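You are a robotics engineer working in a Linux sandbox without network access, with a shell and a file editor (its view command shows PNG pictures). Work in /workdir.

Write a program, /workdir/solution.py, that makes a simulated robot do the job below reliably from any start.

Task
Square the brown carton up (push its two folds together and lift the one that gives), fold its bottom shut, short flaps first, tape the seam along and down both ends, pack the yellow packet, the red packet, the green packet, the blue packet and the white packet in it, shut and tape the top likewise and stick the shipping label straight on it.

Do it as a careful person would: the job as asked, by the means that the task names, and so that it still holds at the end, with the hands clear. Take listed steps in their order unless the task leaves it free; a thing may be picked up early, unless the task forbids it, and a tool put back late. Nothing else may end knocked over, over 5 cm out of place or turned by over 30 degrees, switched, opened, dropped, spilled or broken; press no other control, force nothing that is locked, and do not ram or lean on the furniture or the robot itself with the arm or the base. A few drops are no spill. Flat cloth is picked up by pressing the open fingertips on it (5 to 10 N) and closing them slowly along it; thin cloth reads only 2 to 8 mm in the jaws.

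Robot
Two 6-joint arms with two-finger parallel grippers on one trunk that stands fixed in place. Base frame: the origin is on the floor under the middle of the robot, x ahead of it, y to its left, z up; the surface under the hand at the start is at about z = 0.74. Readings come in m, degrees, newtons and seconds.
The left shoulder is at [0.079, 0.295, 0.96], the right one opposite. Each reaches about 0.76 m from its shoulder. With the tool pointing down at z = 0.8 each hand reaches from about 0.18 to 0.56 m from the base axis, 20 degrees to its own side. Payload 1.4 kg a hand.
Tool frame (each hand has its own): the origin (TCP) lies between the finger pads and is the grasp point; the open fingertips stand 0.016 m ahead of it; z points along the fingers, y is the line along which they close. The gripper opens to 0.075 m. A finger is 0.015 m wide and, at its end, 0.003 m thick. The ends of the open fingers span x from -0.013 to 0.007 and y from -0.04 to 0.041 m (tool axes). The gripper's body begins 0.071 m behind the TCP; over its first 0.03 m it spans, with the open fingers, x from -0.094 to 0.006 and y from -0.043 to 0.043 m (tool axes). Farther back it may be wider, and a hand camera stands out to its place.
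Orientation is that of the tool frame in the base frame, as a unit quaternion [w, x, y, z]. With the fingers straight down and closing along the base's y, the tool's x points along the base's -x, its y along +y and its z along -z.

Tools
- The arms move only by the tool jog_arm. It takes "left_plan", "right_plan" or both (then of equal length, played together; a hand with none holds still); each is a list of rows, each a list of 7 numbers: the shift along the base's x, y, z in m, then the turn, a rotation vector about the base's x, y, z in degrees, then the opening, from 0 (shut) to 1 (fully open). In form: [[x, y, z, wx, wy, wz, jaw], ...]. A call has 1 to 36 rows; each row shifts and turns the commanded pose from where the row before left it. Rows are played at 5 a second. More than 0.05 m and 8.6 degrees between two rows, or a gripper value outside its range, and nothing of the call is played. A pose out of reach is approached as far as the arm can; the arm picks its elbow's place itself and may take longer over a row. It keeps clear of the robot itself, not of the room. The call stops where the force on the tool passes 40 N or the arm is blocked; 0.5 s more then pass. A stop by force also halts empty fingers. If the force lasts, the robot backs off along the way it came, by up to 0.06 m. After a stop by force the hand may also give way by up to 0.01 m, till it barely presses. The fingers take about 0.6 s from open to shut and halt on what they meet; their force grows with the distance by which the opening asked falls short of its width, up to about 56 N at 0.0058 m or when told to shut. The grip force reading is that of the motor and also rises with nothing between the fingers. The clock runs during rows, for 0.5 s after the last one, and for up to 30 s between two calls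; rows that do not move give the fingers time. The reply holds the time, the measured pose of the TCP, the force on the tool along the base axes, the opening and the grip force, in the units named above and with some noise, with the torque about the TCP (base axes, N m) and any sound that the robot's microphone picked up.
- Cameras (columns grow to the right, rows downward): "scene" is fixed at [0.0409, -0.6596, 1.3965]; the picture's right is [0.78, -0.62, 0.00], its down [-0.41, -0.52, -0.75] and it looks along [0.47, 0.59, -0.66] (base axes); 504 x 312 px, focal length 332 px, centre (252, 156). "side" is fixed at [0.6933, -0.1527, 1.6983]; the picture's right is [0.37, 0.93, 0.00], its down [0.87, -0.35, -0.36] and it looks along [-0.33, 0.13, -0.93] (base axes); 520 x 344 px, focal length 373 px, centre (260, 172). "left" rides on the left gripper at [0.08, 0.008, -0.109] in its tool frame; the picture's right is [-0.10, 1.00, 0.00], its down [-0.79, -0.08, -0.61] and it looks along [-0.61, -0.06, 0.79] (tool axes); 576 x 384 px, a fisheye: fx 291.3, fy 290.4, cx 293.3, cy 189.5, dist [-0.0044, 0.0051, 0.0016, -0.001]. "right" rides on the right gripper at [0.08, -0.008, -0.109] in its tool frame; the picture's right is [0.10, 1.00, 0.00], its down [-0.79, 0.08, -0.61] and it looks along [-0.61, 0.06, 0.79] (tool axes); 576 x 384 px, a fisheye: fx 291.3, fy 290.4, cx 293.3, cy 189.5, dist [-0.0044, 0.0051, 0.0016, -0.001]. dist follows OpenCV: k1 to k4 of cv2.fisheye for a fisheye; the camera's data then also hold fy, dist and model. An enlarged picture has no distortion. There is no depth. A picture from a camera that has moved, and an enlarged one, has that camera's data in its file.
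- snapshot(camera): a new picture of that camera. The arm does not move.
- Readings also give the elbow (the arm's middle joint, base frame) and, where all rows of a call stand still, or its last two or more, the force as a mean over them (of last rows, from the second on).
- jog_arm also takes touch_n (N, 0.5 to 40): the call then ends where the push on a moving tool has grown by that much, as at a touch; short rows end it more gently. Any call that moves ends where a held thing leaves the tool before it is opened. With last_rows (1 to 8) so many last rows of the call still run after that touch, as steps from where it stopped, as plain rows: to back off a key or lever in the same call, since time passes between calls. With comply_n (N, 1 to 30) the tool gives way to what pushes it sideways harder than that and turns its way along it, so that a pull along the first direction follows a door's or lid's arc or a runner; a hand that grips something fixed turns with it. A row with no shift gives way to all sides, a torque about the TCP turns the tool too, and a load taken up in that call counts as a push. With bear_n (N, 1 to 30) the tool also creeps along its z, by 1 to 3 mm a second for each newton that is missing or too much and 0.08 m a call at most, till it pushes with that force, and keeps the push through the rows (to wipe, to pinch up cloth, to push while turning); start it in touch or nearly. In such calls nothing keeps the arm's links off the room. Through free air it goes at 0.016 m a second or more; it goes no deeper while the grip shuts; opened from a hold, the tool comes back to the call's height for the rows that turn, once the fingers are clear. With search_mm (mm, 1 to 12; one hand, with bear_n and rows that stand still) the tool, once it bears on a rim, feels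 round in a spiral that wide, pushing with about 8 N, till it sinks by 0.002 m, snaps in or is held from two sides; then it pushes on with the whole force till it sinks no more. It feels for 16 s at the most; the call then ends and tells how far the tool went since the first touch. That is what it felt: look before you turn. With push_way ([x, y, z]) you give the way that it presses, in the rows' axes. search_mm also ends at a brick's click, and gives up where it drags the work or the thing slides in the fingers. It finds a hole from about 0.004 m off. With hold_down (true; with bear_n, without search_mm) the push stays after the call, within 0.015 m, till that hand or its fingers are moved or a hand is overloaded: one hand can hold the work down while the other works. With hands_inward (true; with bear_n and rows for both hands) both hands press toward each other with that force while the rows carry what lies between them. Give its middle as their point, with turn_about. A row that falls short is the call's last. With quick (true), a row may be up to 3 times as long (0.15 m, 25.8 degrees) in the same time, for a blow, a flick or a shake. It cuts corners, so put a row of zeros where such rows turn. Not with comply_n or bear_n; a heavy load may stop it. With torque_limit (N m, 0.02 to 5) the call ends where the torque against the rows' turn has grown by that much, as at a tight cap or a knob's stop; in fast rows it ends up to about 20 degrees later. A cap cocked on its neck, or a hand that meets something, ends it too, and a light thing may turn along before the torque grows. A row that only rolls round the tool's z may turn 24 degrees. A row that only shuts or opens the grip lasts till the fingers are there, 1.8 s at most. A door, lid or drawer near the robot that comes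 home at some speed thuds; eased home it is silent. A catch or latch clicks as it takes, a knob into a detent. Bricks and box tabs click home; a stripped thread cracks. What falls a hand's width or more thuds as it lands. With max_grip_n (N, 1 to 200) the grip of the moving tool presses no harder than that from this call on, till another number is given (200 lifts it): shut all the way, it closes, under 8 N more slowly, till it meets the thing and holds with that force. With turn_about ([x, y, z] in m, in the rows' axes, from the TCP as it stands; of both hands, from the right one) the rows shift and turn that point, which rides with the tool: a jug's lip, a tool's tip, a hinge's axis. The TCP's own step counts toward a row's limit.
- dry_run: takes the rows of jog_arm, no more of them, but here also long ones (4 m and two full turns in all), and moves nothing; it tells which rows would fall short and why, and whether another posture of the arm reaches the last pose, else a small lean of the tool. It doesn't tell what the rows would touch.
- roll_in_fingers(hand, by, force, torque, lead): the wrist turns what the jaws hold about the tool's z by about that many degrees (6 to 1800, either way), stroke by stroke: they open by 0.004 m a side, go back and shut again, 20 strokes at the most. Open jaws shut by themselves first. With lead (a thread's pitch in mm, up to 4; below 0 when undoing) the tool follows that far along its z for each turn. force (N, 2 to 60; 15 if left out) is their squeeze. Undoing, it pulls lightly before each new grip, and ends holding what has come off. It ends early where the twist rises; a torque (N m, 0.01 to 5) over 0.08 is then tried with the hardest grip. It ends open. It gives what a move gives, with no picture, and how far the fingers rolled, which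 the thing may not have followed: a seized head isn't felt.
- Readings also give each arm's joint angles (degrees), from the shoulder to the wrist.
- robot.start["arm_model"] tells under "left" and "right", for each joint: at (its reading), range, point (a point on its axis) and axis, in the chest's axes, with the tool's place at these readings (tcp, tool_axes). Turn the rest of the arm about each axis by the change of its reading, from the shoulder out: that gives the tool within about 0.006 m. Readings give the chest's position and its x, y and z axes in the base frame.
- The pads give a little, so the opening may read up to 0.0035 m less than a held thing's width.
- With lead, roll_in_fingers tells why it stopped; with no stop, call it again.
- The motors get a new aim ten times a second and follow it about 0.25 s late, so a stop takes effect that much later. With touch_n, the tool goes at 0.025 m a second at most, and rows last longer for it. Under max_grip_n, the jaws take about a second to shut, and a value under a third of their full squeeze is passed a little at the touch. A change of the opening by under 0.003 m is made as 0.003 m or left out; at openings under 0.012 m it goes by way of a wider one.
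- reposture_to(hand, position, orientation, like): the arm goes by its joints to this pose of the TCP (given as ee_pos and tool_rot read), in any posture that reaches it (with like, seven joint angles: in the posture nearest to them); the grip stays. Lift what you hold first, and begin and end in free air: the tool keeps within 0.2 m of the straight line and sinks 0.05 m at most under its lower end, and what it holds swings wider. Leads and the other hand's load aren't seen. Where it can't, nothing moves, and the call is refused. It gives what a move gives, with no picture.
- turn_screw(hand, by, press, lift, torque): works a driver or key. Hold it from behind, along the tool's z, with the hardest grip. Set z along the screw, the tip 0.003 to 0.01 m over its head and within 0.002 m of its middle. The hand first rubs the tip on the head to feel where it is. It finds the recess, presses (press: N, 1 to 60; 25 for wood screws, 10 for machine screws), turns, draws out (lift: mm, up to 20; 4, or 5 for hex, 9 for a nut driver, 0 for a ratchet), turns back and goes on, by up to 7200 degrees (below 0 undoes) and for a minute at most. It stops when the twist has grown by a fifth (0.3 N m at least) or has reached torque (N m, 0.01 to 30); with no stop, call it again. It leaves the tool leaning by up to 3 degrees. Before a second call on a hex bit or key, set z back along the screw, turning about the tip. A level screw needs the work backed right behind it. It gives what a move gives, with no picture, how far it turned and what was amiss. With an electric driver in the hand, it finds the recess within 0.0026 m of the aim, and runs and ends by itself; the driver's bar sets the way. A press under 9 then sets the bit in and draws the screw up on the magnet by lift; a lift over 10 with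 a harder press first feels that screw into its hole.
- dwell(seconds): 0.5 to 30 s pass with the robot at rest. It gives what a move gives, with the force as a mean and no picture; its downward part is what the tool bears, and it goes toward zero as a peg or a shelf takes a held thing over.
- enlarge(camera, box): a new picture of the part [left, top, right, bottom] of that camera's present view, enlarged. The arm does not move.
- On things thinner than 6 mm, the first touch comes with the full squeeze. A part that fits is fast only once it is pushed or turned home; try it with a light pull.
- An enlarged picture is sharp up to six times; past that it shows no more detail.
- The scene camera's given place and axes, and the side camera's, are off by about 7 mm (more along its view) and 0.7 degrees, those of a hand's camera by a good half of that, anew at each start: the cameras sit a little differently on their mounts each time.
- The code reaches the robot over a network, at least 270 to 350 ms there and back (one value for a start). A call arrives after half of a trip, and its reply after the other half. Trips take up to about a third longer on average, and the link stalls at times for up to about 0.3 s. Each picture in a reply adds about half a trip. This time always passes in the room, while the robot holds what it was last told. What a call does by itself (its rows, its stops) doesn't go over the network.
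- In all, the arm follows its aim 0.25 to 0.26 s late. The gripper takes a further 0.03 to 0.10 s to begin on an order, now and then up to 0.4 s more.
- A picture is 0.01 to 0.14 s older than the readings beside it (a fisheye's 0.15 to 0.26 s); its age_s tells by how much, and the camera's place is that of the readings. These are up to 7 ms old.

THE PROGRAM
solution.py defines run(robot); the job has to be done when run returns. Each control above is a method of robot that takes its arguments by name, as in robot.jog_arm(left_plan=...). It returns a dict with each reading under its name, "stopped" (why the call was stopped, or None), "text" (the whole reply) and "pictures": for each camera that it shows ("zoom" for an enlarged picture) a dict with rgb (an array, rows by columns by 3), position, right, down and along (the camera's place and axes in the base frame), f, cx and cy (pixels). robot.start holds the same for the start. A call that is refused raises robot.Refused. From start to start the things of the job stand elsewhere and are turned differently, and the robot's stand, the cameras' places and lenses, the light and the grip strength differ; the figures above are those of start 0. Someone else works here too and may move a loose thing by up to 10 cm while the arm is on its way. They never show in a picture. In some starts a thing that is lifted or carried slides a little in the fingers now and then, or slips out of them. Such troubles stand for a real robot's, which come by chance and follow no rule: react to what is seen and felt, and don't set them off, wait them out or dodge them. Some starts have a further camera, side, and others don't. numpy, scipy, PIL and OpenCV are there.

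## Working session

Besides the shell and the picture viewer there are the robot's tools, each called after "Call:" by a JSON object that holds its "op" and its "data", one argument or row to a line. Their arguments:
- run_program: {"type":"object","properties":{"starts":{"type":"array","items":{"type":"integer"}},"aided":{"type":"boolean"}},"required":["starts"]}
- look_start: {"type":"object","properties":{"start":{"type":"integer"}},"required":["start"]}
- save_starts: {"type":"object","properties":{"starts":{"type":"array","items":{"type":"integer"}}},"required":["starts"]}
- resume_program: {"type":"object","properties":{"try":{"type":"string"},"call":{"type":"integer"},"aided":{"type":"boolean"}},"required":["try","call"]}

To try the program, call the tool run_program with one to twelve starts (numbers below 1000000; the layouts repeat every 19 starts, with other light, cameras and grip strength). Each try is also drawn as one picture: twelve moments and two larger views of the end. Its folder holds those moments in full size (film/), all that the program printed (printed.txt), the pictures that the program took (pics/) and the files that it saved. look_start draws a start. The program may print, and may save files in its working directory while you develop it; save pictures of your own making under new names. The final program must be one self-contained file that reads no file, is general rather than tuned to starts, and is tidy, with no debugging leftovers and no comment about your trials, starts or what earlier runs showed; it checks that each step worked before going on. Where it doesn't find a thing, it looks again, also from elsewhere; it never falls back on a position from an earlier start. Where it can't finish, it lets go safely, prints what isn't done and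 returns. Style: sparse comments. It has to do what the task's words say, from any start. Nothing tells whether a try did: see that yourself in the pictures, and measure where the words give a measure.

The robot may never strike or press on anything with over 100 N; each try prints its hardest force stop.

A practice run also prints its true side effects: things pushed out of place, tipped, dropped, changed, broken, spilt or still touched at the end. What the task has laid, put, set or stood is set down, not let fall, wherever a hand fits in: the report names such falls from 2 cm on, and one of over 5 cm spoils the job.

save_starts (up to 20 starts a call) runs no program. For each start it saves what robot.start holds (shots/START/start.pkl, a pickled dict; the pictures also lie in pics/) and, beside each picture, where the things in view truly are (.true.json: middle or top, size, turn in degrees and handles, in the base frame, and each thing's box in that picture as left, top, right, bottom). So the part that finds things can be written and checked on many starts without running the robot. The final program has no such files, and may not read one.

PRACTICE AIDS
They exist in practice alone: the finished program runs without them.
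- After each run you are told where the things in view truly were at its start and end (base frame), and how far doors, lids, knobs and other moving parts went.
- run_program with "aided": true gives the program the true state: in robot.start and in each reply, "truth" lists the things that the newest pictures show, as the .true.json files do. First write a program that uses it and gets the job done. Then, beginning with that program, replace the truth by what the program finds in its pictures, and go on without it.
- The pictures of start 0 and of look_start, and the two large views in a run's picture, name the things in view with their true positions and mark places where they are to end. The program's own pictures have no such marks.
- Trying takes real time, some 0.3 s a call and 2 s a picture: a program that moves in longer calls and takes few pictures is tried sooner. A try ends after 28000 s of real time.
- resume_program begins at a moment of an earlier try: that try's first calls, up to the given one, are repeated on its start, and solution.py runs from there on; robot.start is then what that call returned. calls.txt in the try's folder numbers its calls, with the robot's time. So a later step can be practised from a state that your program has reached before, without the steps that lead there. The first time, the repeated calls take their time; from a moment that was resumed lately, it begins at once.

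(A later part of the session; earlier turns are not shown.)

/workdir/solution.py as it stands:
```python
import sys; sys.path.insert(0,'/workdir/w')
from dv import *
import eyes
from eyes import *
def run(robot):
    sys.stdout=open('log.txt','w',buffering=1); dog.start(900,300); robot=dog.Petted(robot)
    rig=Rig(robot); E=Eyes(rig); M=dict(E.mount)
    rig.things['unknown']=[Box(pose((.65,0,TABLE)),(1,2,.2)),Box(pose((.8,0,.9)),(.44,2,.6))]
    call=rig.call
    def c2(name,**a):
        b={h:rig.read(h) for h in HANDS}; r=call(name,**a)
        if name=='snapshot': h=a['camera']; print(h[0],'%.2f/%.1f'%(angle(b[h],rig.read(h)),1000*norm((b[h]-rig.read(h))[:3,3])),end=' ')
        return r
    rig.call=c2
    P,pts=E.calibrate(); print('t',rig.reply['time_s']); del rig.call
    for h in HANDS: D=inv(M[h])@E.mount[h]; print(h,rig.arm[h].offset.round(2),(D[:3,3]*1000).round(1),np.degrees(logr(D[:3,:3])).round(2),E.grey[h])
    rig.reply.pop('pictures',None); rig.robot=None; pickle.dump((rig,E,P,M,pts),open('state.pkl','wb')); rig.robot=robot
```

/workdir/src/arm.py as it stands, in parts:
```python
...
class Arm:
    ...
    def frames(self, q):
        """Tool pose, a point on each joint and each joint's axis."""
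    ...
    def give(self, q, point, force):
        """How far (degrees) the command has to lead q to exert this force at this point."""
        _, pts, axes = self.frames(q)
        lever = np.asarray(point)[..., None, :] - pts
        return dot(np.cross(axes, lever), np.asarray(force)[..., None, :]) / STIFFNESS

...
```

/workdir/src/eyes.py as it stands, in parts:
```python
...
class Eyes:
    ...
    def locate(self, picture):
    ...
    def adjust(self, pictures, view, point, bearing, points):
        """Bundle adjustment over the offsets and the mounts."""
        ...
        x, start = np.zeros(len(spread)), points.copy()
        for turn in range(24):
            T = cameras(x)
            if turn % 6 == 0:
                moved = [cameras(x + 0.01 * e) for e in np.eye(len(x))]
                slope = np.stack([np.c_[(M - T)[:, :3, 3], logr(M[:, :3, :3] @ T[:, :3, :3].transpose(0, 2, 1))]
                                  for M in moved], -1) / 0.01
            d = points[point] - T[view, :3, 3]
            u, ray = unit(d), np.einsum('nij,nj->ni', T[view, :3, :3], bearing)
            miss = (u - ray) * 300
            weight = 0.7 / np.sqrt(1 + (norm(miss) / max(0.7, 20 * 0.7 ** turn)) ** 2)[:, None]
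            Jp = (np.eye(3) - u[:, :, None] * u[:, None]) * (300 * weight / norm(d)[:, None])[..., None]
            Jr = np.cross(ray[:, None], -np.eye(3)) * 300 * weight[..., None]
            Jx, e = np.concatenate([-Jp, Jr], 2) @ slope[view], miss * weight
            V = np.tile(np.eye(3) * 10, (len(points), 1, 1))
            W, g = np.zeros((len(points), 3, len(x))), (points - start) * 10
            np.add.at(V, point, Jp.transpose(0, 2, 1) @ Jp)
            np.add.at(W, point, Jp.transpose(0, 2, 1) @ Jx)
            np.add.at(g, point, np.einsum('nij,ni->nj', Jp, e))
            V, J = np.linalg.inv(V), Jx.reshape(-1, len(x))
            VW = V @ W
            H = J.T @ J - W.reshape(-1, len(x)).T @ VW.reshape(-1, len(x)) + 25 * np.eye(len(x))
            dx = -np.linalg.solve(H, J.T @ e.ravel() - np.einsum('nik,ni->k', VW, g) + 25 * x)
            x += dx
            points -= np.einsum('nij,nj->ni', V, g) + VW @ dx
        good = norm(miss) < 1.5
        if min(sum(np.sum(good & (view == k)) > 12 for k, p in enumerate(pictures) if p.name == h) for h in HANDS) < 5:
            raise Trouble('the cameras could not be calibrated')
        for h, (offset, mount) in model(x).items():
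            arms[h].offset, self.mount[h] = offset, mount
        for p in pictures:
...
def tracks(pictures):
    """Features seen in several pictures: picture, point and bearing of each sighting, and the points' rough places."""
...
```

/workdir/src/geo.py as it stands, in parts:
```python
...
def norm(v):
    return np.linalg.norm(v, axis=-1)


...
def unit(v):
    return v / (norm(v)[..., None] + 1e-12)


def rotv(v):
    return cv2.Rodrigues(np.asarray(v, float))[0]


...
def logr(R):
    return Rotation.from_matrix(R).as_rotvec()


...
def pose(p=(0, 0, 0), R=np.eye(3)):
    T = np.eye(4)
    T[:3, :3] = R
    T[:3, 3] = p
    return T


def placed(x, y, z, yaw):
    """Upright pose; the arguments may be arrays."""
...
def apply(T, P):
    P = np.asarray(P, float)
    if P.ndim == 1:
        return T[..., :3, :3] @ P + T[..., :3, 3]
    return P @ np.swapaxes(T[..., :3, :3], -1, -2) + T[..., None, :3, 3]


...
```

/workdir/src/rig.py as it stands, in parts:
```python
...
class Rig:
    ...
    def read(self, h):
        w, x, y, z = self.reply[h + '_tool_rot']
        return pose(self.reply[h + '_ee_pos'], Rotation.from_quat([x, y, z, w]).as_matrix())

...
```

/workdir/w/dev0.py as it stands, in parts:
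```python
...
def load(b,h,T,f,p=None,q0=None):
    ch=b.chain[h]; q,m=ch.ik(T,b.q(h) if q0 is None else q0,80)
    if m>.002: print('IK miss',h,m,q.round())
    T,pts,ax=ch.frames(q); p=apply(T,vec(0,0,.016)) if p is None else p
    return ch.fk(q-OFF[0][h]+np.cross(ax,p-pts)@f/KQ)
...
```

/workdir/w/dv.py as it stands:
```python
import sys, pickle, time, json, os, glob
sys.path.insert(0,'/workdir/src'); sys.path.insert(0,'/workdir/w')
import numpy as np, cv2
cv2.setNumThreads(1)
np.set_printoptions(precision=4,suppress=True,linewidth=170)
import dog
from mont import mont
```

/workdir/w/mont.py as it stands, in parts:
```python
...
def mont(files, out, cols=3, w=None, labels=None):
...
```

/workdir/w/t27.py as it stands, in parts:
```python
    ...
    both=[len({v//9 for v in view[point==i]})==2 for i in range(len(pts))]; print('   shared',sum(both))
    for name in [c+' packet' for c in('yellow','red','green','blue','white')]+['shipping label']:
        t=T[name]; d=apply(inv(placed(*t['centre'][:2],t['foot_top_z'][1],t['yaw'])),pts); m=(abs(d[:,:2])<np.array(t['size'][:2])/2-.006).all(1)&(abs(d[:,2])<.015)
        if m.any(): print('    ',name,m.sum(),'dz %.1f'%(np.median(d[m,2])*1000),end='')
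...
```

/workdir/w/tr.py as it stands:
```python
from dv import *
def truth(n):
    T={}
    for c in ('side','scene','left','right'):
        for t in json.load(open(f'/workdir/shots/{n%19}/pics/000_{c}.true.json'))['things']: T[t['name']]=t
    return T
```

```bash
cd /workdir/w; cat > t28.py <<'E'
from tr import *
from eyes import *
from scipy.optimize import least_squares
for d in sorted(glob.glob('../runs/%s_*'%sys.argv[1])):
    n=int(d.split('start')[1])
    S=pickle.load(open(d+'/state.pkl','rb')); rig,E,P,M=S[:4]; T=truth(n); P=P[:18]
    for h in HANDS: rig.arm[h].offset*=0
    E.mount=dict(M)
    for p in P: E.locate(p)
    view,point,bearing,pts=tracks(P); E.adjust(P,view,point,bearing,pts)
    print(n,{h:rig.arm[h].offset.round(1) for h in HANDS})
    for k,p in enumerate(P):
        arm=rig.arm[p.name]; q=p.state[p.name][0]+arm.offset; m=view==k
        def res(dq):
            C=arm.fk(q+dq)@E.mount[p.name]; e=(unit((pts[point[m]]-C[:3,3])@C[:3,:3])-bearing[m])[:,:2]*300
            return np.r_[e.ravel(),dq/np.array([.3,.3,.3,.5,.5,.5])]
        r=least_squares(res,np.zeros(6),loss='soft_l1',f_scale=.5)
        F,_,_=arm.frames(q); tau=arm.give(q,apply(F,vec(-.04,0,-.1)),-Z*10)*STIFFNESS
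        print('%2d'%k,q.round().astype(int),'dq',r.x.round(2),'tau',tau.round(2),'e0 %.1f e1 %.1f'%(np.median(norm(res(0*r.x)[:-6].reshape(-1,2))),np.median(norm(r.fun[:-6].reshape(-1,2)))))
E
python3 t28.py 061
```

```text
107 {'left': array([ 0.4,  0.1, -0. , -2.4, -0.2,  0.1]), 'right': array([-0.3,  0.2,  0.1, -1.6, -0.6, -3.6])}
 0 [-20 -33 160  16  49  64] dq [-0.04  0.05 -0.15  0.23  0.01 -0.  ] tau [ 0.    1.59  3.04  0.72  0.37 -0.03] e0 0.4 e1 0.3
 1 [-17  35  88  71  42 108] dq [-0.07  0.11 -0.06 -0.1   0.32 -0.1 ] tau [ 0.    3.63  2.1  -0.28  0.5   0.02] e0 2.3 e1 1.1
 2 [40 53 42 61 85 72] dq [ 0.    0.44 -0.03 -0.03  0.18 -0.25] tau [ 0.    5.16  3.04  0.54  0.09 -0.02] e0 0.3 e1 0.4
 3 [ 67 -21 159  10 151 -71] dq [ 0.06 -0.12 -0.07  0.31  0.14  0.28] tau [ 0.    1.67  2.61  0.53 -0.51  0.03] e0 0.4 e1 0.4
 4 [  69    0  145  -16  139 -102] dq [-0.03 -0.24  0.06  0.15 -0.01 -0.08] tau [ 0.    2.79  2.8   0.9  -0.33  0.03] e0 0.6 e1 0.5
 5 [  56   27   93   70  121 -103] dq [ 0.23 -0.04  0.13 -0.32 -0.24  0.03] tau [ 0.    3.4   2.21 -0.22 -0.37 -0.01] e0 3.3 e1 1.0
 6 [  24   30   66   75   70 -104] dq [-0.17  0.06  0.15 -0.1  -0.31 -0.16] tau [0.   4.03 2.72 0.22 0.19 0.01] e0 0.3 e1 0.3
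 7 [-18 -28 109  68  73 -91] dq [ 0.01 -0.16 -0.12  0.15  0.03  0.09] tau [0.   1.83 3.05 0.71 0.13 0.02] e0 0.6 e1 0.4
 8 [-25   4  86  69  89   0] dq [-0.04  0.01 -0.02  0.13 -0.13  0.08] tau [ 0.    3.11  2.91  0.45  0.01 -0.  ] e0 0.6 e1 0.6
 9 [-22 -32 160  18  48  59] dq [ 0.03  0.13 -0.19 -0.07  0.08  0.05] tau [ 0.    1.57  2.98  0.67  0.39 -0.03] e0 1.2 e1 1.2
10 [-17  35  89  71  41 105] dq [ 0.69 -0.99 -0.02 -0.71  1.07  1.78] tau [ 0.    3.58  2.06 -0.29  0.51  0.02] e0 3.7 e1 1.1
11 [40 54 41 63 85 68] dq [ 0.03  0.09  0.02 -0.13  0.06 -0.07] tau [ 0.    5.15  3.    0.51  0.09 -0.01] e0 0.4 e1 0.3
12 [ 66 -20 159  12 151 -74] dq [-0.36 -0.01 -0.03 -0.07 -0.68  0.2 ] tau [ 0.    1.67  2.58  0.51 -0.52  0.03] e0 2.6 e1 1.4
13 [  68    0  145  -16  139 -106] dq [-0.1   0.11 -0.07  0.04 -0.05  0.  ] tau [ 0.    2.78  2.78  0.89 -0.34  0.02] e0 0.7 e1 0.5
14 [  56   27   93   71  121 -107] dq [ 0.37  0.2   0.05 -0.06 -0.03  0.62] tau [ 0.    3.37  2.18 -0.23 -0.37 -0.01] e0 1.0 e1 0.4
15 [  24   30   67   76   69 -107] dq [ 0.24 -0.02 -0.05 -0.02  0.27  0.28] tau [0.   4.   2.7  0.2  0.2  0.01] e0 0.4 e1 0.4
16 [-18 -28 110  68  73 -95] dq [-0.04 -0.18 -0.13  0.34 -0.12  0.05] tau [0.   1.82 3.04 0.69 0.13 0.02] e0 1.0 e1 0.7
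17 [-25   5  85  70  89  -4] dq [-0.02 -0.01 -0.01  0.   -0.03  0.02] tau [0.   3.12 2.89 0.44 0.01 0.  ] e0 0.2 e1 0.2
5 {'left': array([-0.5,  0.2,  0.2,  0.9,  0.3, -1.2]), 'right': array([ 0.9,  0.1, -0.1, -0.1,  0.9, -1.6])}
 0 [-21 -33 160  20  49  62] dq [-0.1  -0.11 -0.11  0.4   0.06  0.26] tau [ 0.    1.53  2.97  0.65  0.39 -0.03] e0 0.4 e1 0.4
 1 [-18  35  90  73  42 107] dq [ 0.08 -0.04  0.03 -0.1   0.12  0.1 ] tau [ 0.    3.53  2.02 -0.34  0.5   0.02] e0 0.4 e1 0.3
 2 [39 54 42 65 85 70] dq [ 0.09  0.06  0.01 -0.05  0.12  0.04] tau [ 0.    5.09  2.95  0.45  0.09 -0.01] e0 0.3 e1 0.3
 3 [ 66 -21 159  14 152 -72] dq [-0.06 -0.17  0.12 -0.06  0.01 -0.03] tau [ 0.    1.62  2.54  0.46 -0.53  0.03] e0 0.6 e1 0.5
 4 [  68    0  145  -13  140 -103] dq [-0.13 -0.51  0.19  0.23 -0.16 -0.28] tau [ 0.    2.74  2.73  0.85 -0.36  0.02] e0 1.0 e1 0.7
 5 [  56   27   94   73  122 -105] dq [ 0.15  0.04 -0.1  -0.08 -0.11  0.22] tau [ 0.    3.31  2.12 -0.29 -0.37 -0.01] e0 2.0 e1 0.7
 6 [  23   30   66   79   70 -105] dq [ 0.01 -0.02  0.01 -0.01 -0.01  0.08] tau [0.   3.96 2.64 0.13 0.19 0.01] e0 0.3 e1 0.3
 7 [-19 -28 110  71  74 -93] dq [-0.28 -0.07 -0.13  0.26 -0.22 -0.14] tau [0.   1.76 2.98 0.63 0.13 0.02] e0 0.5 e1 0.5
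 8 [-25   5  85  72  90  -2] dq [-0.08 -0.29 -0.12  0.4  -0.04  0.13] tau [0.   3.06 2.83 0.38 0.   0.  ] e0 0.9 e1 0.6
 9 [-20 -33 160  19  49  61] dq [-0.03 -0.04 -0.03  0.01  0.15  0.02] tau [ 0.    1.57  2.99  0.67  0.38 -0.03] e0 1.0 e1 0.6
10 [-16  34  90  72  43 107] dq [ 0.08  0.02  0.06 -0.25  0.1   0.24] tau [ 0.    3.55  2.06 -0.3   0.49  0.02] e0 0.8 e1 0.5
11 [41 54 42 64 86 71] dq [-0.12  0.61 -0.54  0.18 -0.12 -0.15] tau [ 0.    5.12  2.98  0.48  0.07 -0.01] e0 1.3 e1 0.9
12 [ 67 -20 159  12 152 -73] dq [-0.12  0.03 -0.05 -0.08 -0.11 -0.11] tau [ 0.    1.65  2.57  0.49 -0.53  0.03] e0 0.3 e1 0.3
13 [  69    0  145  -14  140 -105] dq [-0.38  0.08  0.05 -0.4  -0.39 -0.36] tau [ 0.    2.76  2.77  0.87 -0.35  0.02] e0 0.6 e1 0.4
14 [  57   27   93   72  123 -105] dq [-0.03  0.01  0.06 -0.39 -0.22 -0.3 ] tau [ 0.    3.36  2.16 -0.26 -0.38 -0.01] e0 1.8 e1 0.9
15 [  25   30   65   78   71 -105] dq [ 0.11  0.   -0.04  0.04  0.07  0.19] tau [0.   4.   2.66 0.17 0.18 0.01] e0 0.3 e1 0.3
16 [-17 -28 110  70  75 -93] dq [ 0.25  0.    0.03 -0.14  0.04  0.11] tau [0.   1.77 3.01 0.67 0.12 0.02] e0 0.6 e1 0.6
17 [-24   5  85  71  90  -2] dq [ 0.06  0.   -0.02 -0.07 -0.04 -0.11] tau [ 0.    3.09  2.86  0.41 -0.    0.  ] e0 0.4 e1 0.3
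```

```bash
cd /workdir/w; cat > t29.py <<'E'
from tr import *
from eyes import *
import eyes
def feats(arm,q,mode):
    F=arm.fk(q); tau=arm.give(q,apply(F,vec(-.04,0,-.1)),-Z*10)*STIFFNESS; I=np.eye(6); out=[]
    if 'k' in mode: out+=[I[j]*tau[j]*s for j,s in((1,.2),(2,.2),(3,.7),(4,.7))]
    if 'b' in mode: out+=[I[j]*np.tanh(tau[j]/.05)*.4 for j in(3,4)]
    if 's' in mode: out+=[I[j]*(q[j]-c)*.005 for j,c in enumerate((20,10,100,50,90,0))]
    return np.array(out).reshape(-1,6)
def adjust(E,pictures,view,point,bearing,points,mode,M0):
    arms=E.rig.arm; Fs=[feats(arms[p.name],p.state[p.name][0],mode) for p in pictures]; nf=len(Fs[0]); N=12+nf+(3 if 'f' in mode else 0)
    spread=np.tile(np.r_[2,0.5,0.5,3,2,3,0.004,0.004,0.006,0.007,0.007,0.007,np.ones(nf),[.01,.01,.01][:N-12-nf]],2)
    hk=np.array([HANDS.index(p.name) for p in pictures])
    def cameras(x):
        x=(x*spread).reshape(2,N)
        return np.array([arms[p.name].fk(p.state[p.name][0]+x[k,:6]+x[k,12:12+nf]@F)@M0[p.name]@pose(x[k,6:9],rotv(x[k,9:12])) for p,F,k in zip(pictures,Fs,hk)])
    def bear(x):
        if 'f' not in mode: return bearing
        x=(x*spread).reshape(2,N)[hk[view],-3:]; th=np.arccos(bearing[:,2]); d=unit(bearing[:,:2]); th2=th*(1+x[:,0]+x[:,1]*th*th)
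        m=d*th2[:,None]*np.c_[1+x[:,2]*.3,1-x[:,2]*.3]; th2=norm(m)
        return np.c_[unit(m)*np.sin(th2)[:,None],np.cos(th2)]
    x,start=np.zeros(len(spread)),points.copy(); points=points.copy()
    for turn in range(30):
        T=cameras(x); B=bear(x)
        if turn%6==0:
            moved=[cameras(x+0.01*e) for e in np.eye(len(x))]
            slope=np.stack([np.c_[(M-T)[:,:3,3],logr(M[:,:3,:3]@T[:,:3,:3].transpose(0,2,1))] for M in moved],-1)/0.01
            sb=np.stack([(bear(x+.01*e)-B)/.01 for e in np.eye(len(x))],-1)
        d=points[point]-T[view,:3,3]
        u,ray=unit(d),np.einsum('nij,nj->ni',T[view,:3,:3],B)
        miss=(u-ray)*300
        weight=0.7/np.sqrt(1+(norm(miss)/max(0.7,20*0.7**turn))**2)[:,None]
        Jp=(np.eye(3)-u[:,:,None]*u[:,None])*(300*weight/norm(d)[:,None])[...,None]
        Jr=np.cross(ray[:,None],-np.eye(3))*300*weight[...,None]
        Jx,e=np.concatenate([-Jp,Jr],2)@slope[view]-300*weight[...,None]*(T[view,:3,:3]@sb),miss*weight
        V=np.tile(np.eye(3)*10,(len(points),1,1))
        W,g=np.zeros((len(points),3,len(x))),(points-start)*10
        np.add.at(V,point,Jp.transpose(0,2,1)@Jp); np.add.at(W,point,Jp.transpose(0,2,1)@Jx); np.add.at(g,point,np.einsum('nij,ni->nj',Jp,e))
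        V,J=np.linalg.inv(V),Jx.reshape(-1,len(x)); VW=V@W
        H=J.T@J-W.reshape(-1,len(x)).T@VW.reshape(-1,len(x))+LAM*np.eye(len(x))
        dx=-np.linalg.solve(H,J.T@e.ravel()-np.einsum('nik,ni->k',VW,g)+LAM*x)
        x+=dx; points-=np.einsum('nij,nj->ni',V,g)+VW@dx
    return (x*spread).reshape(2,N),norm(miss),points
LAM=4
for d in sorted(glob.glob('../runs/%s_*'%sys.argv[1])):
    n=int(d.split('start')[1])
    S=pickle.load(open(d+'/state.pkl','rb')); rig,E,P,M=S[:4]; T=truth(n); P=P[:18]
    for h in HANDS: rig.arm[h].offset*=0
    E.mount=dict(M)
    for p in P: E.locate(p)
    view,point,bearing,p0=tracks(P)
    for mode in sys.argv[2:]:
        x,miss,pts=adjust(E,P,view,point,bearing,p0,mode,M)
        print(n,mode,'cost %.3f'%np.log1p((miss/.7)**2).mean(),[round(float(np.median(miss[view==k])),1) for k in range(18)])
        for k in(0,1): print('      ',x[k,:6].round(1),(x[k,6:9]*1000).round(1),x[k,12:].round(3))
        print('       dz',end='')
        for name in [c+' packet' for c in('yellow','red','green','blue','white')]+['shipping label']:
            t=T[name]; dd=apply(inv(placed(*t['centre'][:2],t['foot_top_z'][1],t['yaw'])),pts); m=(abs(dd[:,:2])<np.array(t['size'][:2])/2-.006).all(1)&(abs(dd[:,2])<.015)
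            if m.any(): print(' %.1f'%(np.median(dd[m,2])*1000),end='')
        print()
E
python3 t29.py 061 - k b kb f s kbfs
```

```text
107 - cost 0.995 [0.3, 2.8, 0.5, 0.4, 0.4, 3.3, 0.3, 0.5, 0.7, 1.5, 2.4, 0.5, 0.6, 0.7, 0.5, 0.4, 0.8, 0.5]
       [ 0.2  0.4  0.  -2.7 -0.2 -0. ] [ 4.9  0.4 -4. ] []
       [-0.3  0.8  0.  -2.2 -0.6 -4. ] [ 3.   0.7 -1.5] []
       dz 0.6 -3.0 -3.6 -5.1 -4.4 -6.8
107 k cost 0.769 [0.3, 1.0, 0.3, 0.7, 0.6, 1.3, 0.3, 0.6, 1.5, 0.8, 0.4, 0.3, 0.7, 0.4, 0.4, 0.3, 1.4, 0.5]
       [ 0.1  0.1  0.1 -3.1 -0.2 -0. ] [ 3.3  0.6 -1.3] [0.717 0.227 0.991 0.803]
       [-0.3  0.3 -0.  -2.6 -0.6 -3.9] [3.3 0.4 3.3] [0.706 0.221 1.045 0.846]
       dz -4.1 -4.7 -6.6 -7.8 -7.4 -10.5
107 b cost 0.761 [0.3, 0.8, 0.3, 0.5, 0.4, 0.6, 0.2, 0.6, 2.7, 1.9, 0.6, 0.3, 0.5, 0.4, 0.3, 0.4, 1.5, 1.5]
       [-0.1  0.8  0.1 -3.4 -0.2 -0.2] [ 4.3 -0.3 -1.7] [0.76  0.066]
       [-0.5  0.9  0.3 -3.1 -0.7 -4.2] [ 3.1 -0.3  2.2] [0.771 0.059]
       dz -4.5 -6.1 -6.7 -9.0 -7.0 -9.9
107 kb cost 0.663 [0.3, 0.8, 0.3, 0.6, 0.5, 0.4, 0.2, 0.4, 1.7, 0.9, 0.4, 0.3, 0.6, 0.5, 0.4, 0.3, 1.5, 0.3]
       [ 0.   0.3  0.3 -3.5 -0.2 -0.2] [ 4.   0.6 -1. ] [0.723 0.205 0.439 0.54  0.604 0.173]
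       [-0.3  0.4  0.2 -2.9 -0.7 -3.9] [3.3 0.2 3.9] [ 0.561  0.369  0.77   1.048  0.335 -0.035]
       dz -5.2 -6.2 -8.0 -9.9 -8.8 -11.9
107 f cost 0.935 [0.3, 2.3, 0.4, 0.4, 0.4, 2.9, 0.3, 0.4, 0.4, 1.3, 2.3, 0.4, 0.5, 0.5, 0.4, 0.4, 1.3, 0.5]
       [ 0.1  0.5 -0.  -2.7 -0.2 -0. ] [ 4.2  0.6 -2.1] [0.003 0.003 0.006]
       [-0.3  0.8  0.1 -2.2 -0.6 -4.1] [ 2.7  0.7 -1.6] [-0.006  0.006  0.004]
       dz -0.1 -2.6 -3.7 -4.7 -4.0 -5.9
107 s cost 0.904 [0.3, 2.3, 0.3, 0.3, 0.3, 2.9, 0.4, 0.4, 1.1, 0.6, 1.2, 0.4, 0.5, 0.5, 0.6, 0.4, 0.9, 0.6]
       [ 0.3  0.2 -0.1 -2.4 -0.1  0. ] [ 4.1  1.5 -4.1] [-0.32   1.071  0.099 -0.068  0.434  0.28 ]
       [-0.2  0.5 -0.1 -2.  -0.5 -3.9] [ 2.9  1.2 -0.9] [-0.283  0.636 -0.477 -0.732  0.204  0.244]
       dz 2.9 0.0 -0.6 -1.4 -1.2 -2.7
107 kbfs cost 0.550 [0.3, 0.6, 0.3, 0.5, 0.3, 0.4, 0.3, 0.3, 0.7, 0.8, 0.4, 0.3, 0.4, 0.4, 0.3, 0.4, 1.5, 0.4]
       [ 0.1  0.2  0.  -3.2 -0.2 -0. ] [3.3 0.8 0.4] [ 0.925  0.087  0.435  0.725  0.642  0.433 -0.901  0.499  0.595  0.356  0.441  0.19   0.001  0.003  0.004]
       [-0.3  0.3  0.  -2.6 -0.7 -3.9] [ 3.2 -0.1  3.5] [ 0.754  0.119  0.596  0.916  0.452  0.062 -0.306 -0.033  0.301 -0.032 -0.109  0.256 -0.003  0.002  0.002]
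       dz -4.5 -4.9 -6.6 -8.2 -7.5 -10.1
5 - cost 0.969 [0.5, 0.4, 0.3, 0.4, 0.5, 2.6, 0.6, 0.6, 0.9, 0.7, 0.5, 0.6, 0.4, 0.7, 1.4, 0.3, 0.6, 0.6]
       [-0.4  0.3  0.5  0.6  0.3 -1.3] [ 0.4 -1.3 -4.3] []
       [ 1.   0.5 -0.3 -0.2  1.  -1.7] [-1.7  2.8  0.9] []
       dz 1.8 -0.9 -1.3 -1.4 -2.0 -3.9
5 k cost 0.774 [0.5, 0.3, 0.3, 0.5, 0.4, 1.6, 0.3, 0.8, 1.4, 0.7, 0.3, 0.3, 0.6, 0.6, 0.5, 0.3, 0.7, 0.5]
       [-0.3  0.1  0.4  0.1  0.3 -1.2] [-0.1 -1.7 -1.3] [0.16  0.699 0.736 0.737]
       [ 0.8 -0.2 -0.2 -0.5  0.9 -1.6] [-0.5  2.7  4.5] [0.766 0.122 0.949 1.073]
       dz -3.5 -4.5 -4.6 -5.2 -4.9 -7.3
5 b cost 0.807 [0.6, 0.3, 0.3, 0.3, 0.5, 0.7, 0.3, 0.7, 2.0, 0.7, 0.3, 0.4, 0.5, 0.7, 0.4, 0.3, 1.0, 2.2]
       [-0.6  0.4  0.7 -0.   0.3 -1.4] [ 0.2 -1.6 -2.6] [ 0.564 -0.032]
       [ 0.8  0.6 -0.1 -0.9  0.9 -1.8] [-0.8  2.3  3.7] [0.714 0.043]
       dz -3.0 -3.9 -3.8 -4.2 -4.4 -5.7
5 kb cost 0.709 [0.7, 0.3, 0.3, 0.5, 0.4, 0.7, 0.3, 0.7, 1.2, 0.7, 0.2, 0.3, 0.5, 0.5, 0.4, 0.3, 0.8, 0.7]
       [-0.4  0.2  0.6 -0.2  0.3 -1.3] [ 0.3 -1.5 -1.4] [ 0.097  0.686  0.341  0.815  0.444 -0.065]
       [ 0.8  0.   0.  -0.8  0.9 -1.7] [-0.7  3.   4.6] [ 0.621  0.195  0.483  1.23   0.461 -0.161]
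       dz -4.9 -5.8 -5.8 -6.5 -6.3 -8.2
5 f cost 0.871 [0.4, 0.3, 0.3, 0.4, 0.6, 2.2, 0.4, 0.8, 0.6, 0.7, 0.8, 0.5, 0.5, 0.7, 1.2, 0.3, 0.7, 0.4]
       [-0.5  0.4  0.5  0.6  0.3 -1.2] [ 0.1 -1.3 -2.8] [0.002 0.003 0.01 ]
       [ 1.1  0.5 -0.3 -0.2  0.9 -1.7] [-1.3  2.6  0.8] [-0.006  0.008  0.008]
       dz -0.4 -1.2 -1.7 -1.8 -2.7 -4.2
5 s cost 0.850 [0.6, 0.3, 0.3, 0.4, 0.5, 2.0, 0.5, 0.5, 1.1, 0.9, 0.4, 0.3, 0.5, 0.4, 1.7, 0.4, 0.5, 0.3]
       [-0.1  0.1  0.2  0.9  0.4 -1.2] [-0.1 -0.  -4.6] [-0.305  0.861  0.417  0.126  0.528  0.504]
       [ 1.   0.1 -0.1 -0.1  1.  -1.6] [-1.1  3.5  0.8] [-0.622  0.719 -0.526 -0.302  0.029  0.461]
       dz 4.6 1.7 1.8 1.2 2.6 1.1
5 kbfs cost 0.596 [0.7, 0.3, 0.3, 0.4, 0.4, 0.5, 0.3, 0.7, 0.5, 1.1, 0.2, 0.3, 0.3, 0.5, 0.4, 0.3, 0.4, 0.3]
       [-0.4  0.2  0.3  0.1  0.3 -1.2] [ 0.1 -1.3  0.1] [ 0.554  0.457  0.223  0.828  0.499  0.125 -0.312  0.11   0.723  0.37   0.481  0.223  0.004  0.002  0.004]
       [ 0.9  0.1  0.  -0.9  0.8 -1.6] [-0.3  2.9  3.4] [ 0.586  0.21   0.444  1.025  0.539 -0.004 -0.641  0.186  0.128  0.378 -0.043  0.438 -0.003  0.001  0.004]
       dz -4.1 -5.0 -5.3 -5.7 -5.9 -7.6
```

```bash
cd /workdir/w; python3 - <<'E'
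s=open('t29.py').read()
s=s.replace("def adjust(E,pictures,view,point,bearing,points,mode,M0):","def adjust(E,pictures,view,point,bearing,points,mode,M0,zs=None):")
s=s.replace("        V,J=np.linalg.inv(V)","        if zs is not None:\n            m=zs>0; dz=points[m,2]-zs[m]; w=1/.0007**2/(1+(dz/max(.0015,.02*.7**turn))**2); V[m,2,2]+=w; g[m,2]+=w*dz\n        V,J=np.linalg.inv(V)")
s=s.replace("S=pickle.load(open(d+'/state.pkl','rb')); rig,E,P,M=S[:4]; T=truth(n); P=P[:18]","S=pickle.load(open(d+'/state.pkl','rb')); rig,E,P=S[:3]; T=truth(n); P=P[:18]; M=pickle.load(open(glob.glob('../runs/061_start5/state.pkl')[0],'rb'))[3]")
s=s.replace("    for mode in sys.argv[2:]:\n        x,miss,pts=adjust(E,P,view,point,bearing,p0,mode,M)","""    x,miss,pts=adjust(E,P,view,point,bearing,p0,'-',M); zs=np.zeros(len(pts))
    for name in [c+' packet' for c in('yellow','red','green','blue','white')]+['shipping label']:
        t=T[name]; dd=apply(inv(placed(*t['centre'][:2],t['foot_top_z'][1],t['yaw'])),pts); m=(abs(dd[:,:2])<np.array(t['size'][:2])/2-.006).all(1)&(abs(dd[:,2])<.015); zs[m]=t['foot_top_z'][1]
    print('levels',np.histogram(pts[:,2],np.arange(.72,.9,.005))[0])
    for mode in sys.argv[2:]:
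        x,miss,pts=adjust(E,P,view,point,bearing,p0,mode,M,zs)""")
open('t30.py','w').write(s)
E
python3 t30.py 06? kb kbf
```

```text
Traceback (most recent call last):
  File "/workdir/w/t30.py", line 52, in <module>
    for p in P: E.locate(p)
                ~~~~~~~~^^^
  File "/workdir/src/eyes.py", line 99, in locate
    picture.T = arm.fk(q + arm.offset) @ self.mount[h]
                       ~~^~~~~~~~~~~~
ValueError: operands could not be broadcast together with shapes (4,4) (6,) 
```

```bash
cd /workdir/w; python3 t30.py 061 kb kbf kbs
```

```text
levels [ 1  2 11 12  4  7 10  3  4 87 85 17  5  2  1  0  4 19  7  0  1  0  0  0  0  0  0  0  0  0  0  0  0  0  0  0]
107 kb cost 0.913 [0.4, 1.0, 0.3, 0.4, 0.3, 2.6, 0.2, 0.4, 3.9, 1.0, 0.4, 0.3, 0.6, 0.4, 0.5, 0.3, 1.3, 0.5]
       [ 0.1 -0.1  0.1 -2.6 -0.1 -0.3] [ 3.2 -0.1 -3.9] [ 0.666 -0.462  0.044 -0.219  0.439 -0.427]
       [-0.4  0.1 -0.  -2.2 -0.6 -4. ] [3.1 1.3 1.3] [ 0.475 -0.163  0.308  0.414  0.312 -0.355]
       dz 0.1 0.0 -0.0 -0.0 -0.0 -0.0
107 kbf cost 0.880 [0.4, 0.6, 0.3, 0.5, 0.3, 2.1, 0.3, 0.3, 3.8, 1.1, 0.4, 0.4, 0.5, 0.4, 0.4, 0.4, 1.7, 0.5]
       [ 0.1 -0.1  0.1 -2.6 -0.1 -0.3] [ 2.9 -0.  -3.2] [ 0.709 -0.452  0.024 -0.384  0.453 -0.307 -0.002  0.005  0.003]
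       [-0.4  0.1 -0.  -2.2 -0.7 -4. ] [2.8 1.2 2.1] [ 0.423 -0.11   0.309  0.4    0.299 -0.323 -0.001  0.003  0.003]
       dz 0.1 0.0 -0.0 -0.0 -0.0 -0.0
107 kbs cost 0.751 [0.4, 0.7, 0.3, 0.5, 0.3, 0.9, 0.2, 0.5, 2.7, 1.3, 0.4, 0.3, 0.3, 0.4, 0.4, 0.4, 1.3, 0.4]
       [ 0.3 -0.1 -0.1 -2.6 -0.1 -0.1] [ 3.   0.6 -2.1] [ 0.637 -0.321  0.203  0.287  0.527  0.395 -1.124  0.926  0.101 -0.186  1.192  0.468]
       [-0.3  0.1 -0.1 -2.1 -0.7 -3.9] [2.7 1.2 2.7] [ 0.531 -0.229  0.319  0.555  0.469 -0.09  -0.586  0.13   0.033 -0.092  0.207  0.208]
       dz 0.0 0.0 -0.0 -0.0 -0.0 -0.0
levels [  2   5  17  48  15   6  10   2   3  18 195  22   0   0   0   0   0   1  15   0   0   0   0   0   0   0   0   0   0   0   0   0   0   0   0   0]
5 kb cost 0.828 [0.4, 0.5, 0.3, 0.4, 0.4, 2.7, 0.4, 0.6, 1.9, 0.6, 0.2, 0.3, 0.6, 0.4, 0.6, 0.4, 0.8, 1.9]
       [-0.5 -0.1  0.4  0.6  0.4 -1.2] [-0.3 -1.1 -3.7] [ 0.143  0.244  0.154  0.621  0.067 -0.529]
       [ 0.9 -0.2 -0.1 -0.3  0.9 -1.8] [-0.4  3.4  3. ] [ 0.609 -0.26   0.2    0.631  0.439 -0.367]
       dz 0.0 -0.0 0.0 -0.0 -0.0 -0.1
5 kbf cost 0.793 [0.5, 0.5, 0.3, 0.4, 0.4, 2.7, 0.3, 0.6, 0.7, 0.7, 0.4, 0.3, 0.5, 0.4, 0.6, 0.4, 0.7, 1.5]
       [-0.5 -0.   0.4  0.6  0.4 -1.2] [-0.2 -0.9 -2.1] [ 0.144  0.33   0.046  0.622  0.059 -0.54   0.004  0.003  0.005]
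       [ 1.  -0.2 -0.1 -0.3  0.9 -1.8] [-0.6  3.5  2.8] [ 0.604 -0.252  0.149  0.611  0.408 -0.374 -0.002  0.003  0.003]
       dz 0.1 0.0 -0.0 -0.0 -0.0 -0.1
5 kbs cost 0.709 [0.7, 0.4, 0.3, 0.4, 0.5, 0.8, 0.5, 0.8, 1.1, 1.0, 0.3, 0.3, 0.5, 0.5, 0.4, 0.3, 0.4, 0.4]
       [-0.3 -0.1  0.2  0.7  0.4 -1.2] [-0.2 -0.3 -2.7] [ 0.395  0.019  0.174  0.757  0.331  0.107 -0.639  0.638  0.454  0.044  0.895  0.37 ]
       [ 1.  -0.2 -0.1 -0.4  0.9 -1.5] [-0.5  3.6  3.6] [ 0.469 -0.089  0.298  0.874  0.511 -0.004 -1.004  0.464 -0.118  0.047  0.242  0.524]
       dz 0.0 -0.0 0.0 -0.0 -0.0 -0.0
```

```bash
cd /workdir/w; df -h /workdir | tail -1; du -sh ../runs; cat mont.py; cat > t31.py <<'E'
from tr import *
from eyes import *
rig,E,P,M,pts=pickle.load(open('../runs/061_start107/state.pkl','rb'))
ims=[]
for k in (0,2,4,6,8,9,11,13,15,16,17,14):
    p=P[k]; im=p.rgb.copy(); im[p.hidden]=im[p.hidden]//2+(0,0,100); ims.append(im)
mont(ims,'a.png',3)
E
python3 t31.py
```

```text
/dev/vda        252G  2.6G   79G   4% /
1005M	../runs
import sys, numpy as np
from PIL import Image, ImageDraw
def mont(files, out, cols=3, w=None, labels=None):
    ims=[Image.open(f).convert('RGB') if isinstance(f,str) else Image.fromarray(f) for f in files]
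    if w: ims=[i.resize((w,int(i.height*w/i.width)),Image.LANCZOS) for i in ims]
    W=max(i.width for i in ims); H=max(i.height for i in ims)
    rows=(len(ims)+cols-1)//cols
    M=Image.new('RGB',(W*cols,H*rows))
    d=ImageDraw.Draw(M)
    for k,i in enumerate(ims):
        M.paste(i,((k%cols)*W,(k//cols)*H))
        lab=labels[k] if labels else (files[k].split('/')[-1] if isinstance(files[k],str) else str(k))
        d.rectangle([(k%cols)*W,(k//cols)*H,(k%cols)*W+6*len(lab)+4,(k//cols)*H+12],fill=(0,0,0))
        d.text(((k%cols)*W+2,(k//cols)*H),lab,fill=(255,255,0))
    M.save(out)
if __name__=='__main__':
    out=sys.argv[1]; cols=int(sys.argv[2]); w=int(sys.argv[3]) or None
    mont(sys.argv[4:],out,cols,w)
```

View /workdir/w/a.png

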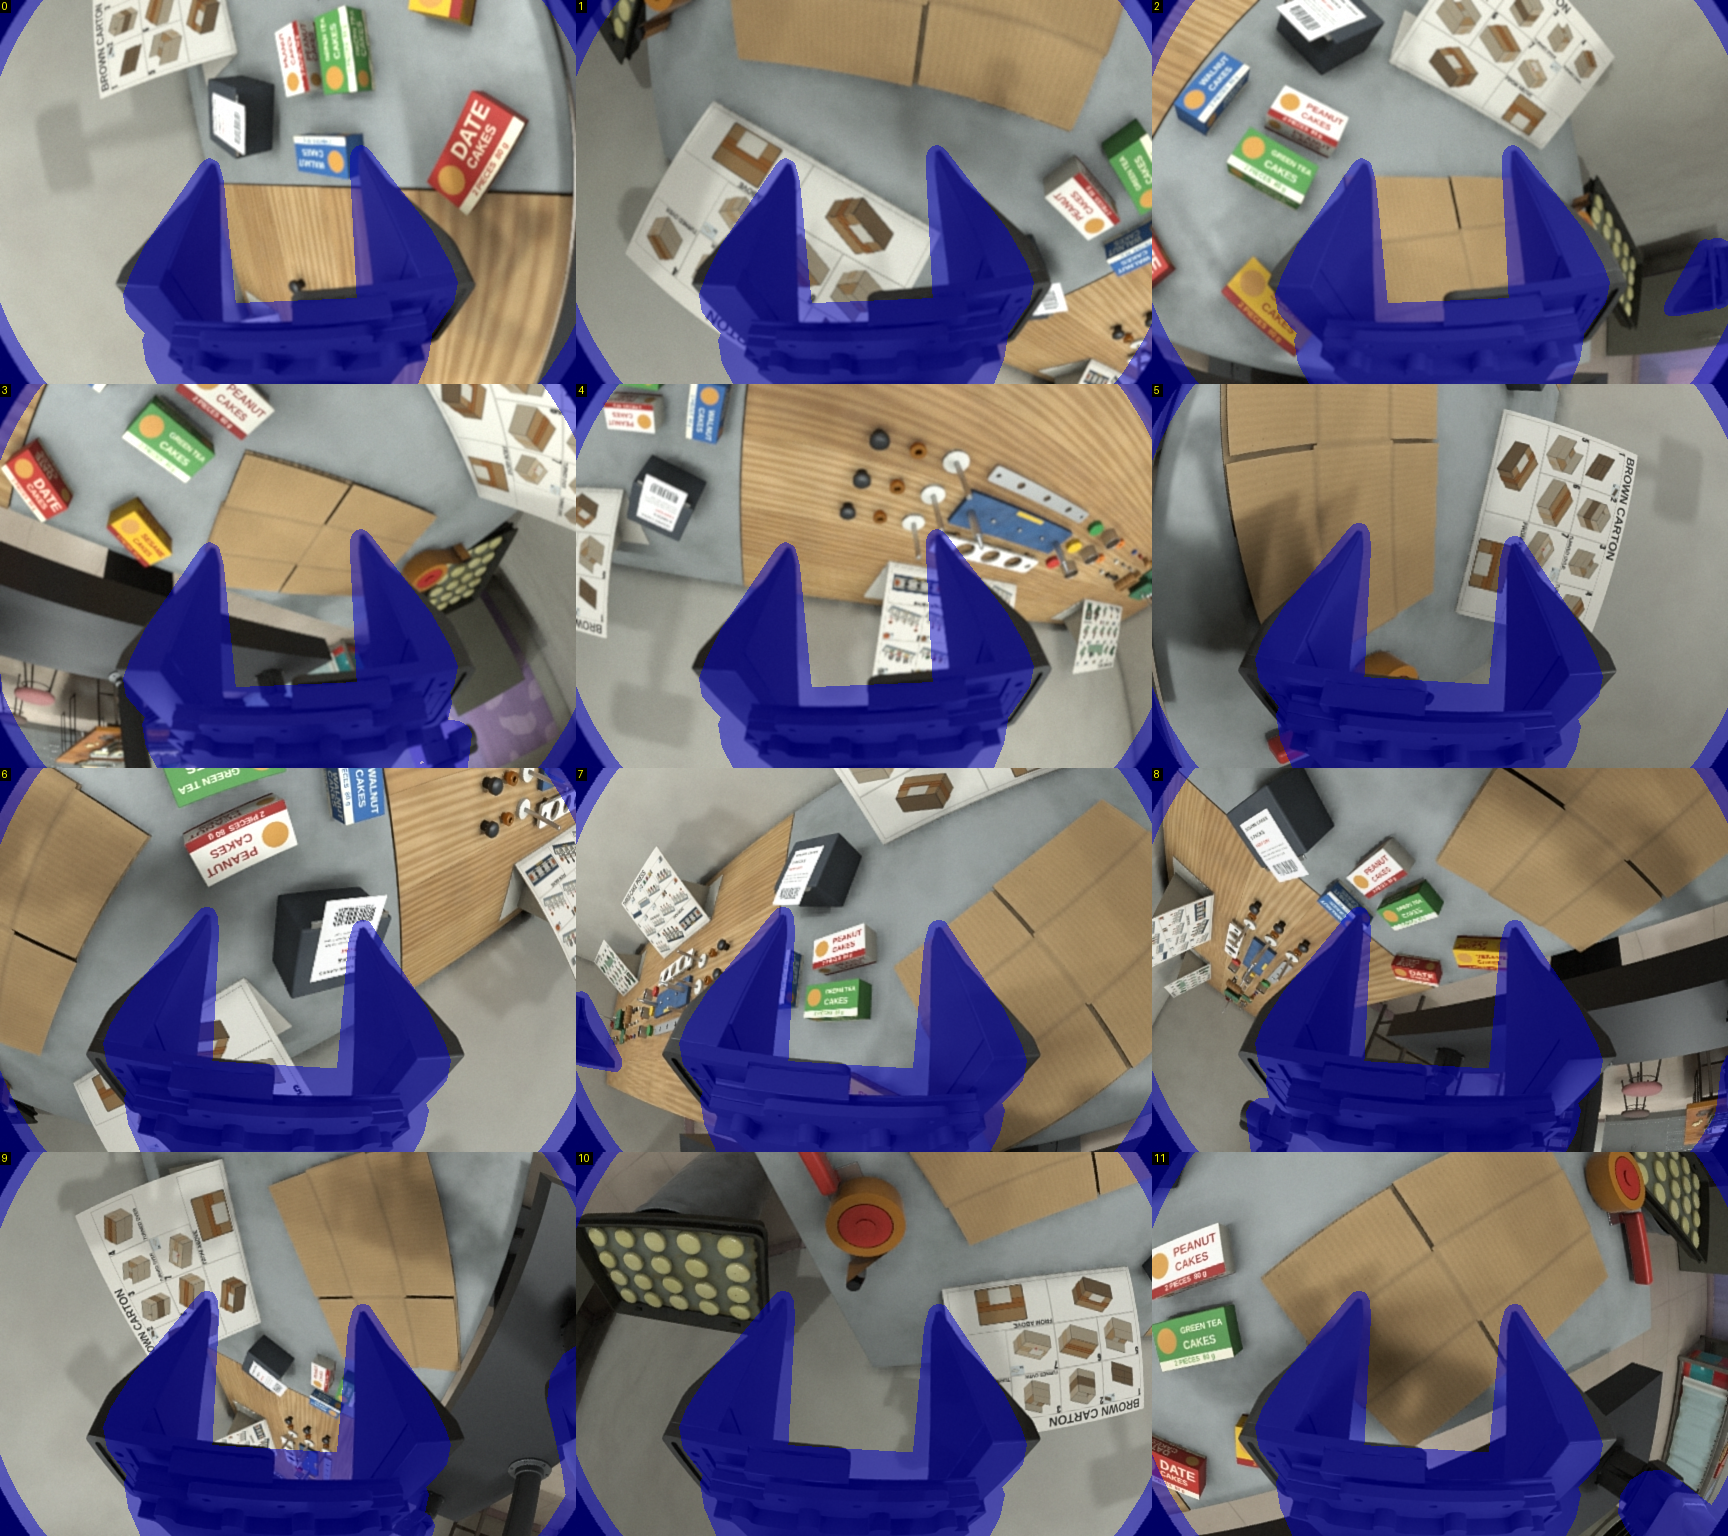

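```bash
cd /workdir/runs; for r in 009 011 018 056 058; do echo "== $r"; cat ${r}_start0/solution.py; done
```

```text
== 009
import sys; sys.path.insert(0,'/workdir/w')
from dev0 import *
def run(robot):
    sys.stdout=open('log.txt','w',buffering=1)
    b=Bot(robot,400)
    u=level(-89); v=np.cross(Z,u); c=vec(.377,-.099,.74)
    Lf=c-u*.12+v*.03
    RR=lambda a:rot(v,a)@tool(-Z,-v)
    L=lambda s,a=20,z=.0:fix(b,'left',tip(Lf+u*s+Z*z,RR(-a)))
    R=lambda s,z,a:fix(b,'right',tip(Lf+u*s+Z*z+v*.005,RR(a)))
    pol=lambda s0,d,be,a:R(s0+d*math.cos(math.radians(be))+.006*math.sin(math.radians(be)),d*math.sin(math.radians(be)),a)
    b.go2(L(-.015,z=.12),R(.422,.12,15),jaw={'left':0,'right':0},show=False)
    b.go2(L(-.015,z=.001),R(.422,0,15),hold=2)
    b.go2(L(.012),R(.392,-.002,15),step=.006); b.go2(L(.012,z=-.006),R(.392,-.002,15))
    B=np.arange(2,27,2)
    b.go2([L(.012,z=-.006)]*len(B),[pol(0,.392,x,15-x*.4) for x in B]); b.carton(); b.zoomat('side',c+Z*.08+u*.05,.22,'a0')
    for d in (.38,.37,.36,.35,.34,.32):
        b.go('right',pol(0,d,26,4),step=.004,hold=2); b.carton(('side',))
    b.zoomat('side',c+Z*.08+u*.05,.22,'a1')
    b.go2(L(.09,40),pol(.08,.31,33,0),step=.008); b.carton(); b.zoomat('side',c+Z*.08+u*.05,.22,'a2')
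    for k,(d,be) in enumerate(((.285,35.5),(.26,39),(.24,41.5))):
        b.go2(L(.09,52),pol(.08,d,be,0),step=.008); b.carton()
        if k==2:b.zoomat('side',c+Z*.08+u*.05,.22,'a3')
        b.go('right',pol(.08,d+.09,be-8,0),step=.008); b.carton()
    b.zoomat('side',c+Z*.08+u*.05,.22,'a4')
    robot.dwell(seconds=15); b.carton();b.zoomat('scene',c+Z*.08,.25,'a5')
== 011
import sys; sys.path.insert(0,'/workdir/w')
from dev0 import *
def run(robot):
    sys.stdout=open('log.txt','w',buffering=1)
    b=Bot(robot,400)
    u=level(-89); v=np.cross(Z,u); c=vec(.377,-.099,.74)
    Lf=c-u*.12+v*.03
    RR=lambda a:rot(v,a)@tool(-Z,-v)
    L=lambda s,a=20,z=.0:fix(b,'left',tip(Lf+u*s+Z*z,RR(-a)))
    R=lambda s,z,a:fix(b,'right',tip(Lf+u*s+Z*z+v*.005,RR(a)))
    pol=lambda s0,d,be,a:R(s0+d*math.cos(math.radians(be))+.006*math.sin(math.radians(be)),d*math.sin(math.radians(be)),a)
    b.cmd={'left':L(.012,z=-.006),'right':pol(0,.32,26,4)}
    b.go2(L(.004,20,.02),pol(0,.32,28,4),step=.004)
    b.go2(L(.085,50,.018),pol(.08,.31,31,0),step=.008,turn=3); b.carton(); b.zoomat('side',c+Z*.08+u*.05,.22,'a0')
    for k,(d,be) in enumerate(((.275,34),(.25,37),(.23,39),(.21,41))):
        b.go2(L(.085,58,.014),pol(.08,d,be,0),step=.008); b.carton()
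        b.zoomat('side',c+Z*.08+u*.05,.22,'a%d'%(k+1))
        b.go('right',pol(.08,.33,30,0),step=.008); b.carton()
    b.go('right',pol(.08,.37,26,0),step=.008); b.carton()
    b.robot.dwell(seconds=20); b.carton();b.zoomat('side',c+Z*.08+u*.05,.22,'a5')
== 018
import sys; sys.path.insert(0,'/workdir/w')
from dev0 import *
def run(robot):
    sys.stdout=open('log.txt','w',buffering=1)
    b=Bot(robot,400,'011_start0')
    u=level(-89); v=np.cross(Z,u); c=vec(.377,-.099,.74)
    Lf=c-u*.12+v*.03
    RR=lambda a:rot(v,a)@tool(-Z,-v)
    L=lambda s,a=20,z=.0:fix(b,'left',tip(Lf+u*s+Z*z,RR(-a)))
    R=lambda s,z,a:fix(b,'right',tip(Lf+u*s+Z*z+v*.005,RR(a)))
    arc=lambda th,ds=0:R(.085+.24+.17*math.cos(math.radians(th))+ds,.17*math.sin(math.radians(th))-.02,0)
    cam=('side',)
    b.go('right',[arc(50,.03)]); 
    b.go('right',[arc(t) for t in range(60,121,10)],step=.01); b.carton(cam)
    b.robot.dwell(seconds=15); b.carton(cam)
    b.go('right',[arc(90,.01),arc(60,.03)],step=.01); b.carton(cam)
    for th,a in ((131,62),(141,66)):
        p=[arc(t) for t in range(60,th,10)]
        b.go2([L(.085,a,.022)]*len(p),p,step=.01); b.carton(cam); b.zoomat('side',c+Z*.08+u*.05,.22,'a%d'%a)
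        b.go('right',[arc(100,.01),arc(60,.03)],step=.01); b.carton(cam)
    b.go('left',L(.04,50,.06)); b.carton(); b.zoomat('side',c+Z*.08+u*.05,.22,'a7')
== 056
import sys; sys.path.insert(0,'/workdir/w')
from dev0 import *
def run(robot):
    sys.stdout=open('log.txt','w',buffering=1)
    b=Bot(robot,1200,'055_start0')
    t=Tp(b,vec(.3732,-.1952,.929),-43.7); t.gf=grip(10,-.042,True,gz=-.007)
    K=t.K; st=t.st; c,u=t.c,t.u
    b.go('right',[K(-.125,.012,48,1,3),K(-.142,.008,48,0,0),K(-.146,-.008,48,0,0)],step=.008,turn=3); st()
    b.go('right',[K(-.136,-.010,48,-5,0)],step=.008,turn=3); st('b0',-.1)
    b.go('right',[K(-.136,-.052,48,-5,1)],step=.008,turn=3); st('b1',-.1); b.zoomat('side',c-u*.15,.2,'b2')
    for l in(42,36,30,24):
        b.go('right',[K(-.136,-.052,l,-5,0)],step=.008,turn=3); st()
    b.zoomat('scene',c-u*.13,.13,'b3')
    b.go('right',[K(-.15,-.05,30,0,0),K(-.17,-.04,30,0,0)],step=.008,turn=3); st('b4',-.1)
    b.go('right',[K(-.17,.04,30,0,0),K(-.05,.06,15,0,0),K(.1,.06,0,0,0)],step=.02,turn=5); st('b5',-.1)
    b.zoomat('side',c-u*.15,.2,'b6')
== 058
import sys; sys.path.insert(0,'/workdir/w')
from dev0 import *
def run(robot):
    sys.stdout=open('log.txt','w',buffering=1)
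    b=Bot(robot,1200,'057_start0')
    c1=vec(.39,-.2,.929)
    c,yaw=cpose(b,c1,-76); u=level(yaw); v=np.cross(Z,u)
    P0=c-v*.074-Z*.045
    def hands(P,fw,out=0,f=0):
        return {h:cmdof(h,padpose(P,u,s,30,fw,-1,.1238+out),P+s*u*.124,-s*u*f+Z*.1*f) for h,s in(('left',-1),('right',1))}
    jq2(b,hands(P0+Z*.05-v*.02,45,.035),jaw={'left':1,'right':1})
    play2(b,[hands(P0,45,.02),hands(P0,45,.004)],step=.012); rep(b); print('=====')
    play2(b,[hands(P0,45,0,5)],step=.006,turn=3); rep(b); b.zoomat('side',c,.2,'b2')
    P1=vec(P0[0],P0[1],.97)
    for ks in((.1,.2,.3),(.4,.5,.6),(.7,.8,.9,1)):
        play2(b,[hands(P0+(P1-P0)*k,45-20*k,0,5) for k in ks],step=.012,turn=4); rep(b)
    b.zoomat('scene',c,.22,'b3')
    for an in((5,10,15,20),(25,30),(35,40,42)):
        play2(b,[hands(vec(P0[0],P0[1],.742)+.217*(v*sn(a)+Z*cs(a)),25,0,5) for a in an],step=.015); rep(b)
    b.zoomat('side',c,.22,'b4'); P2=vec(P0[0],P0[1],.742)+.217*(v*sn(42)+Z*cs(42))
    play2(b,[hands(P2,25,.004),hands(P2+Z*.005,25,.025),hands(P2+Z*.06,25,.035)],step=.012); rep(b); b.zoomat('scene',c,.22,'b5')
```

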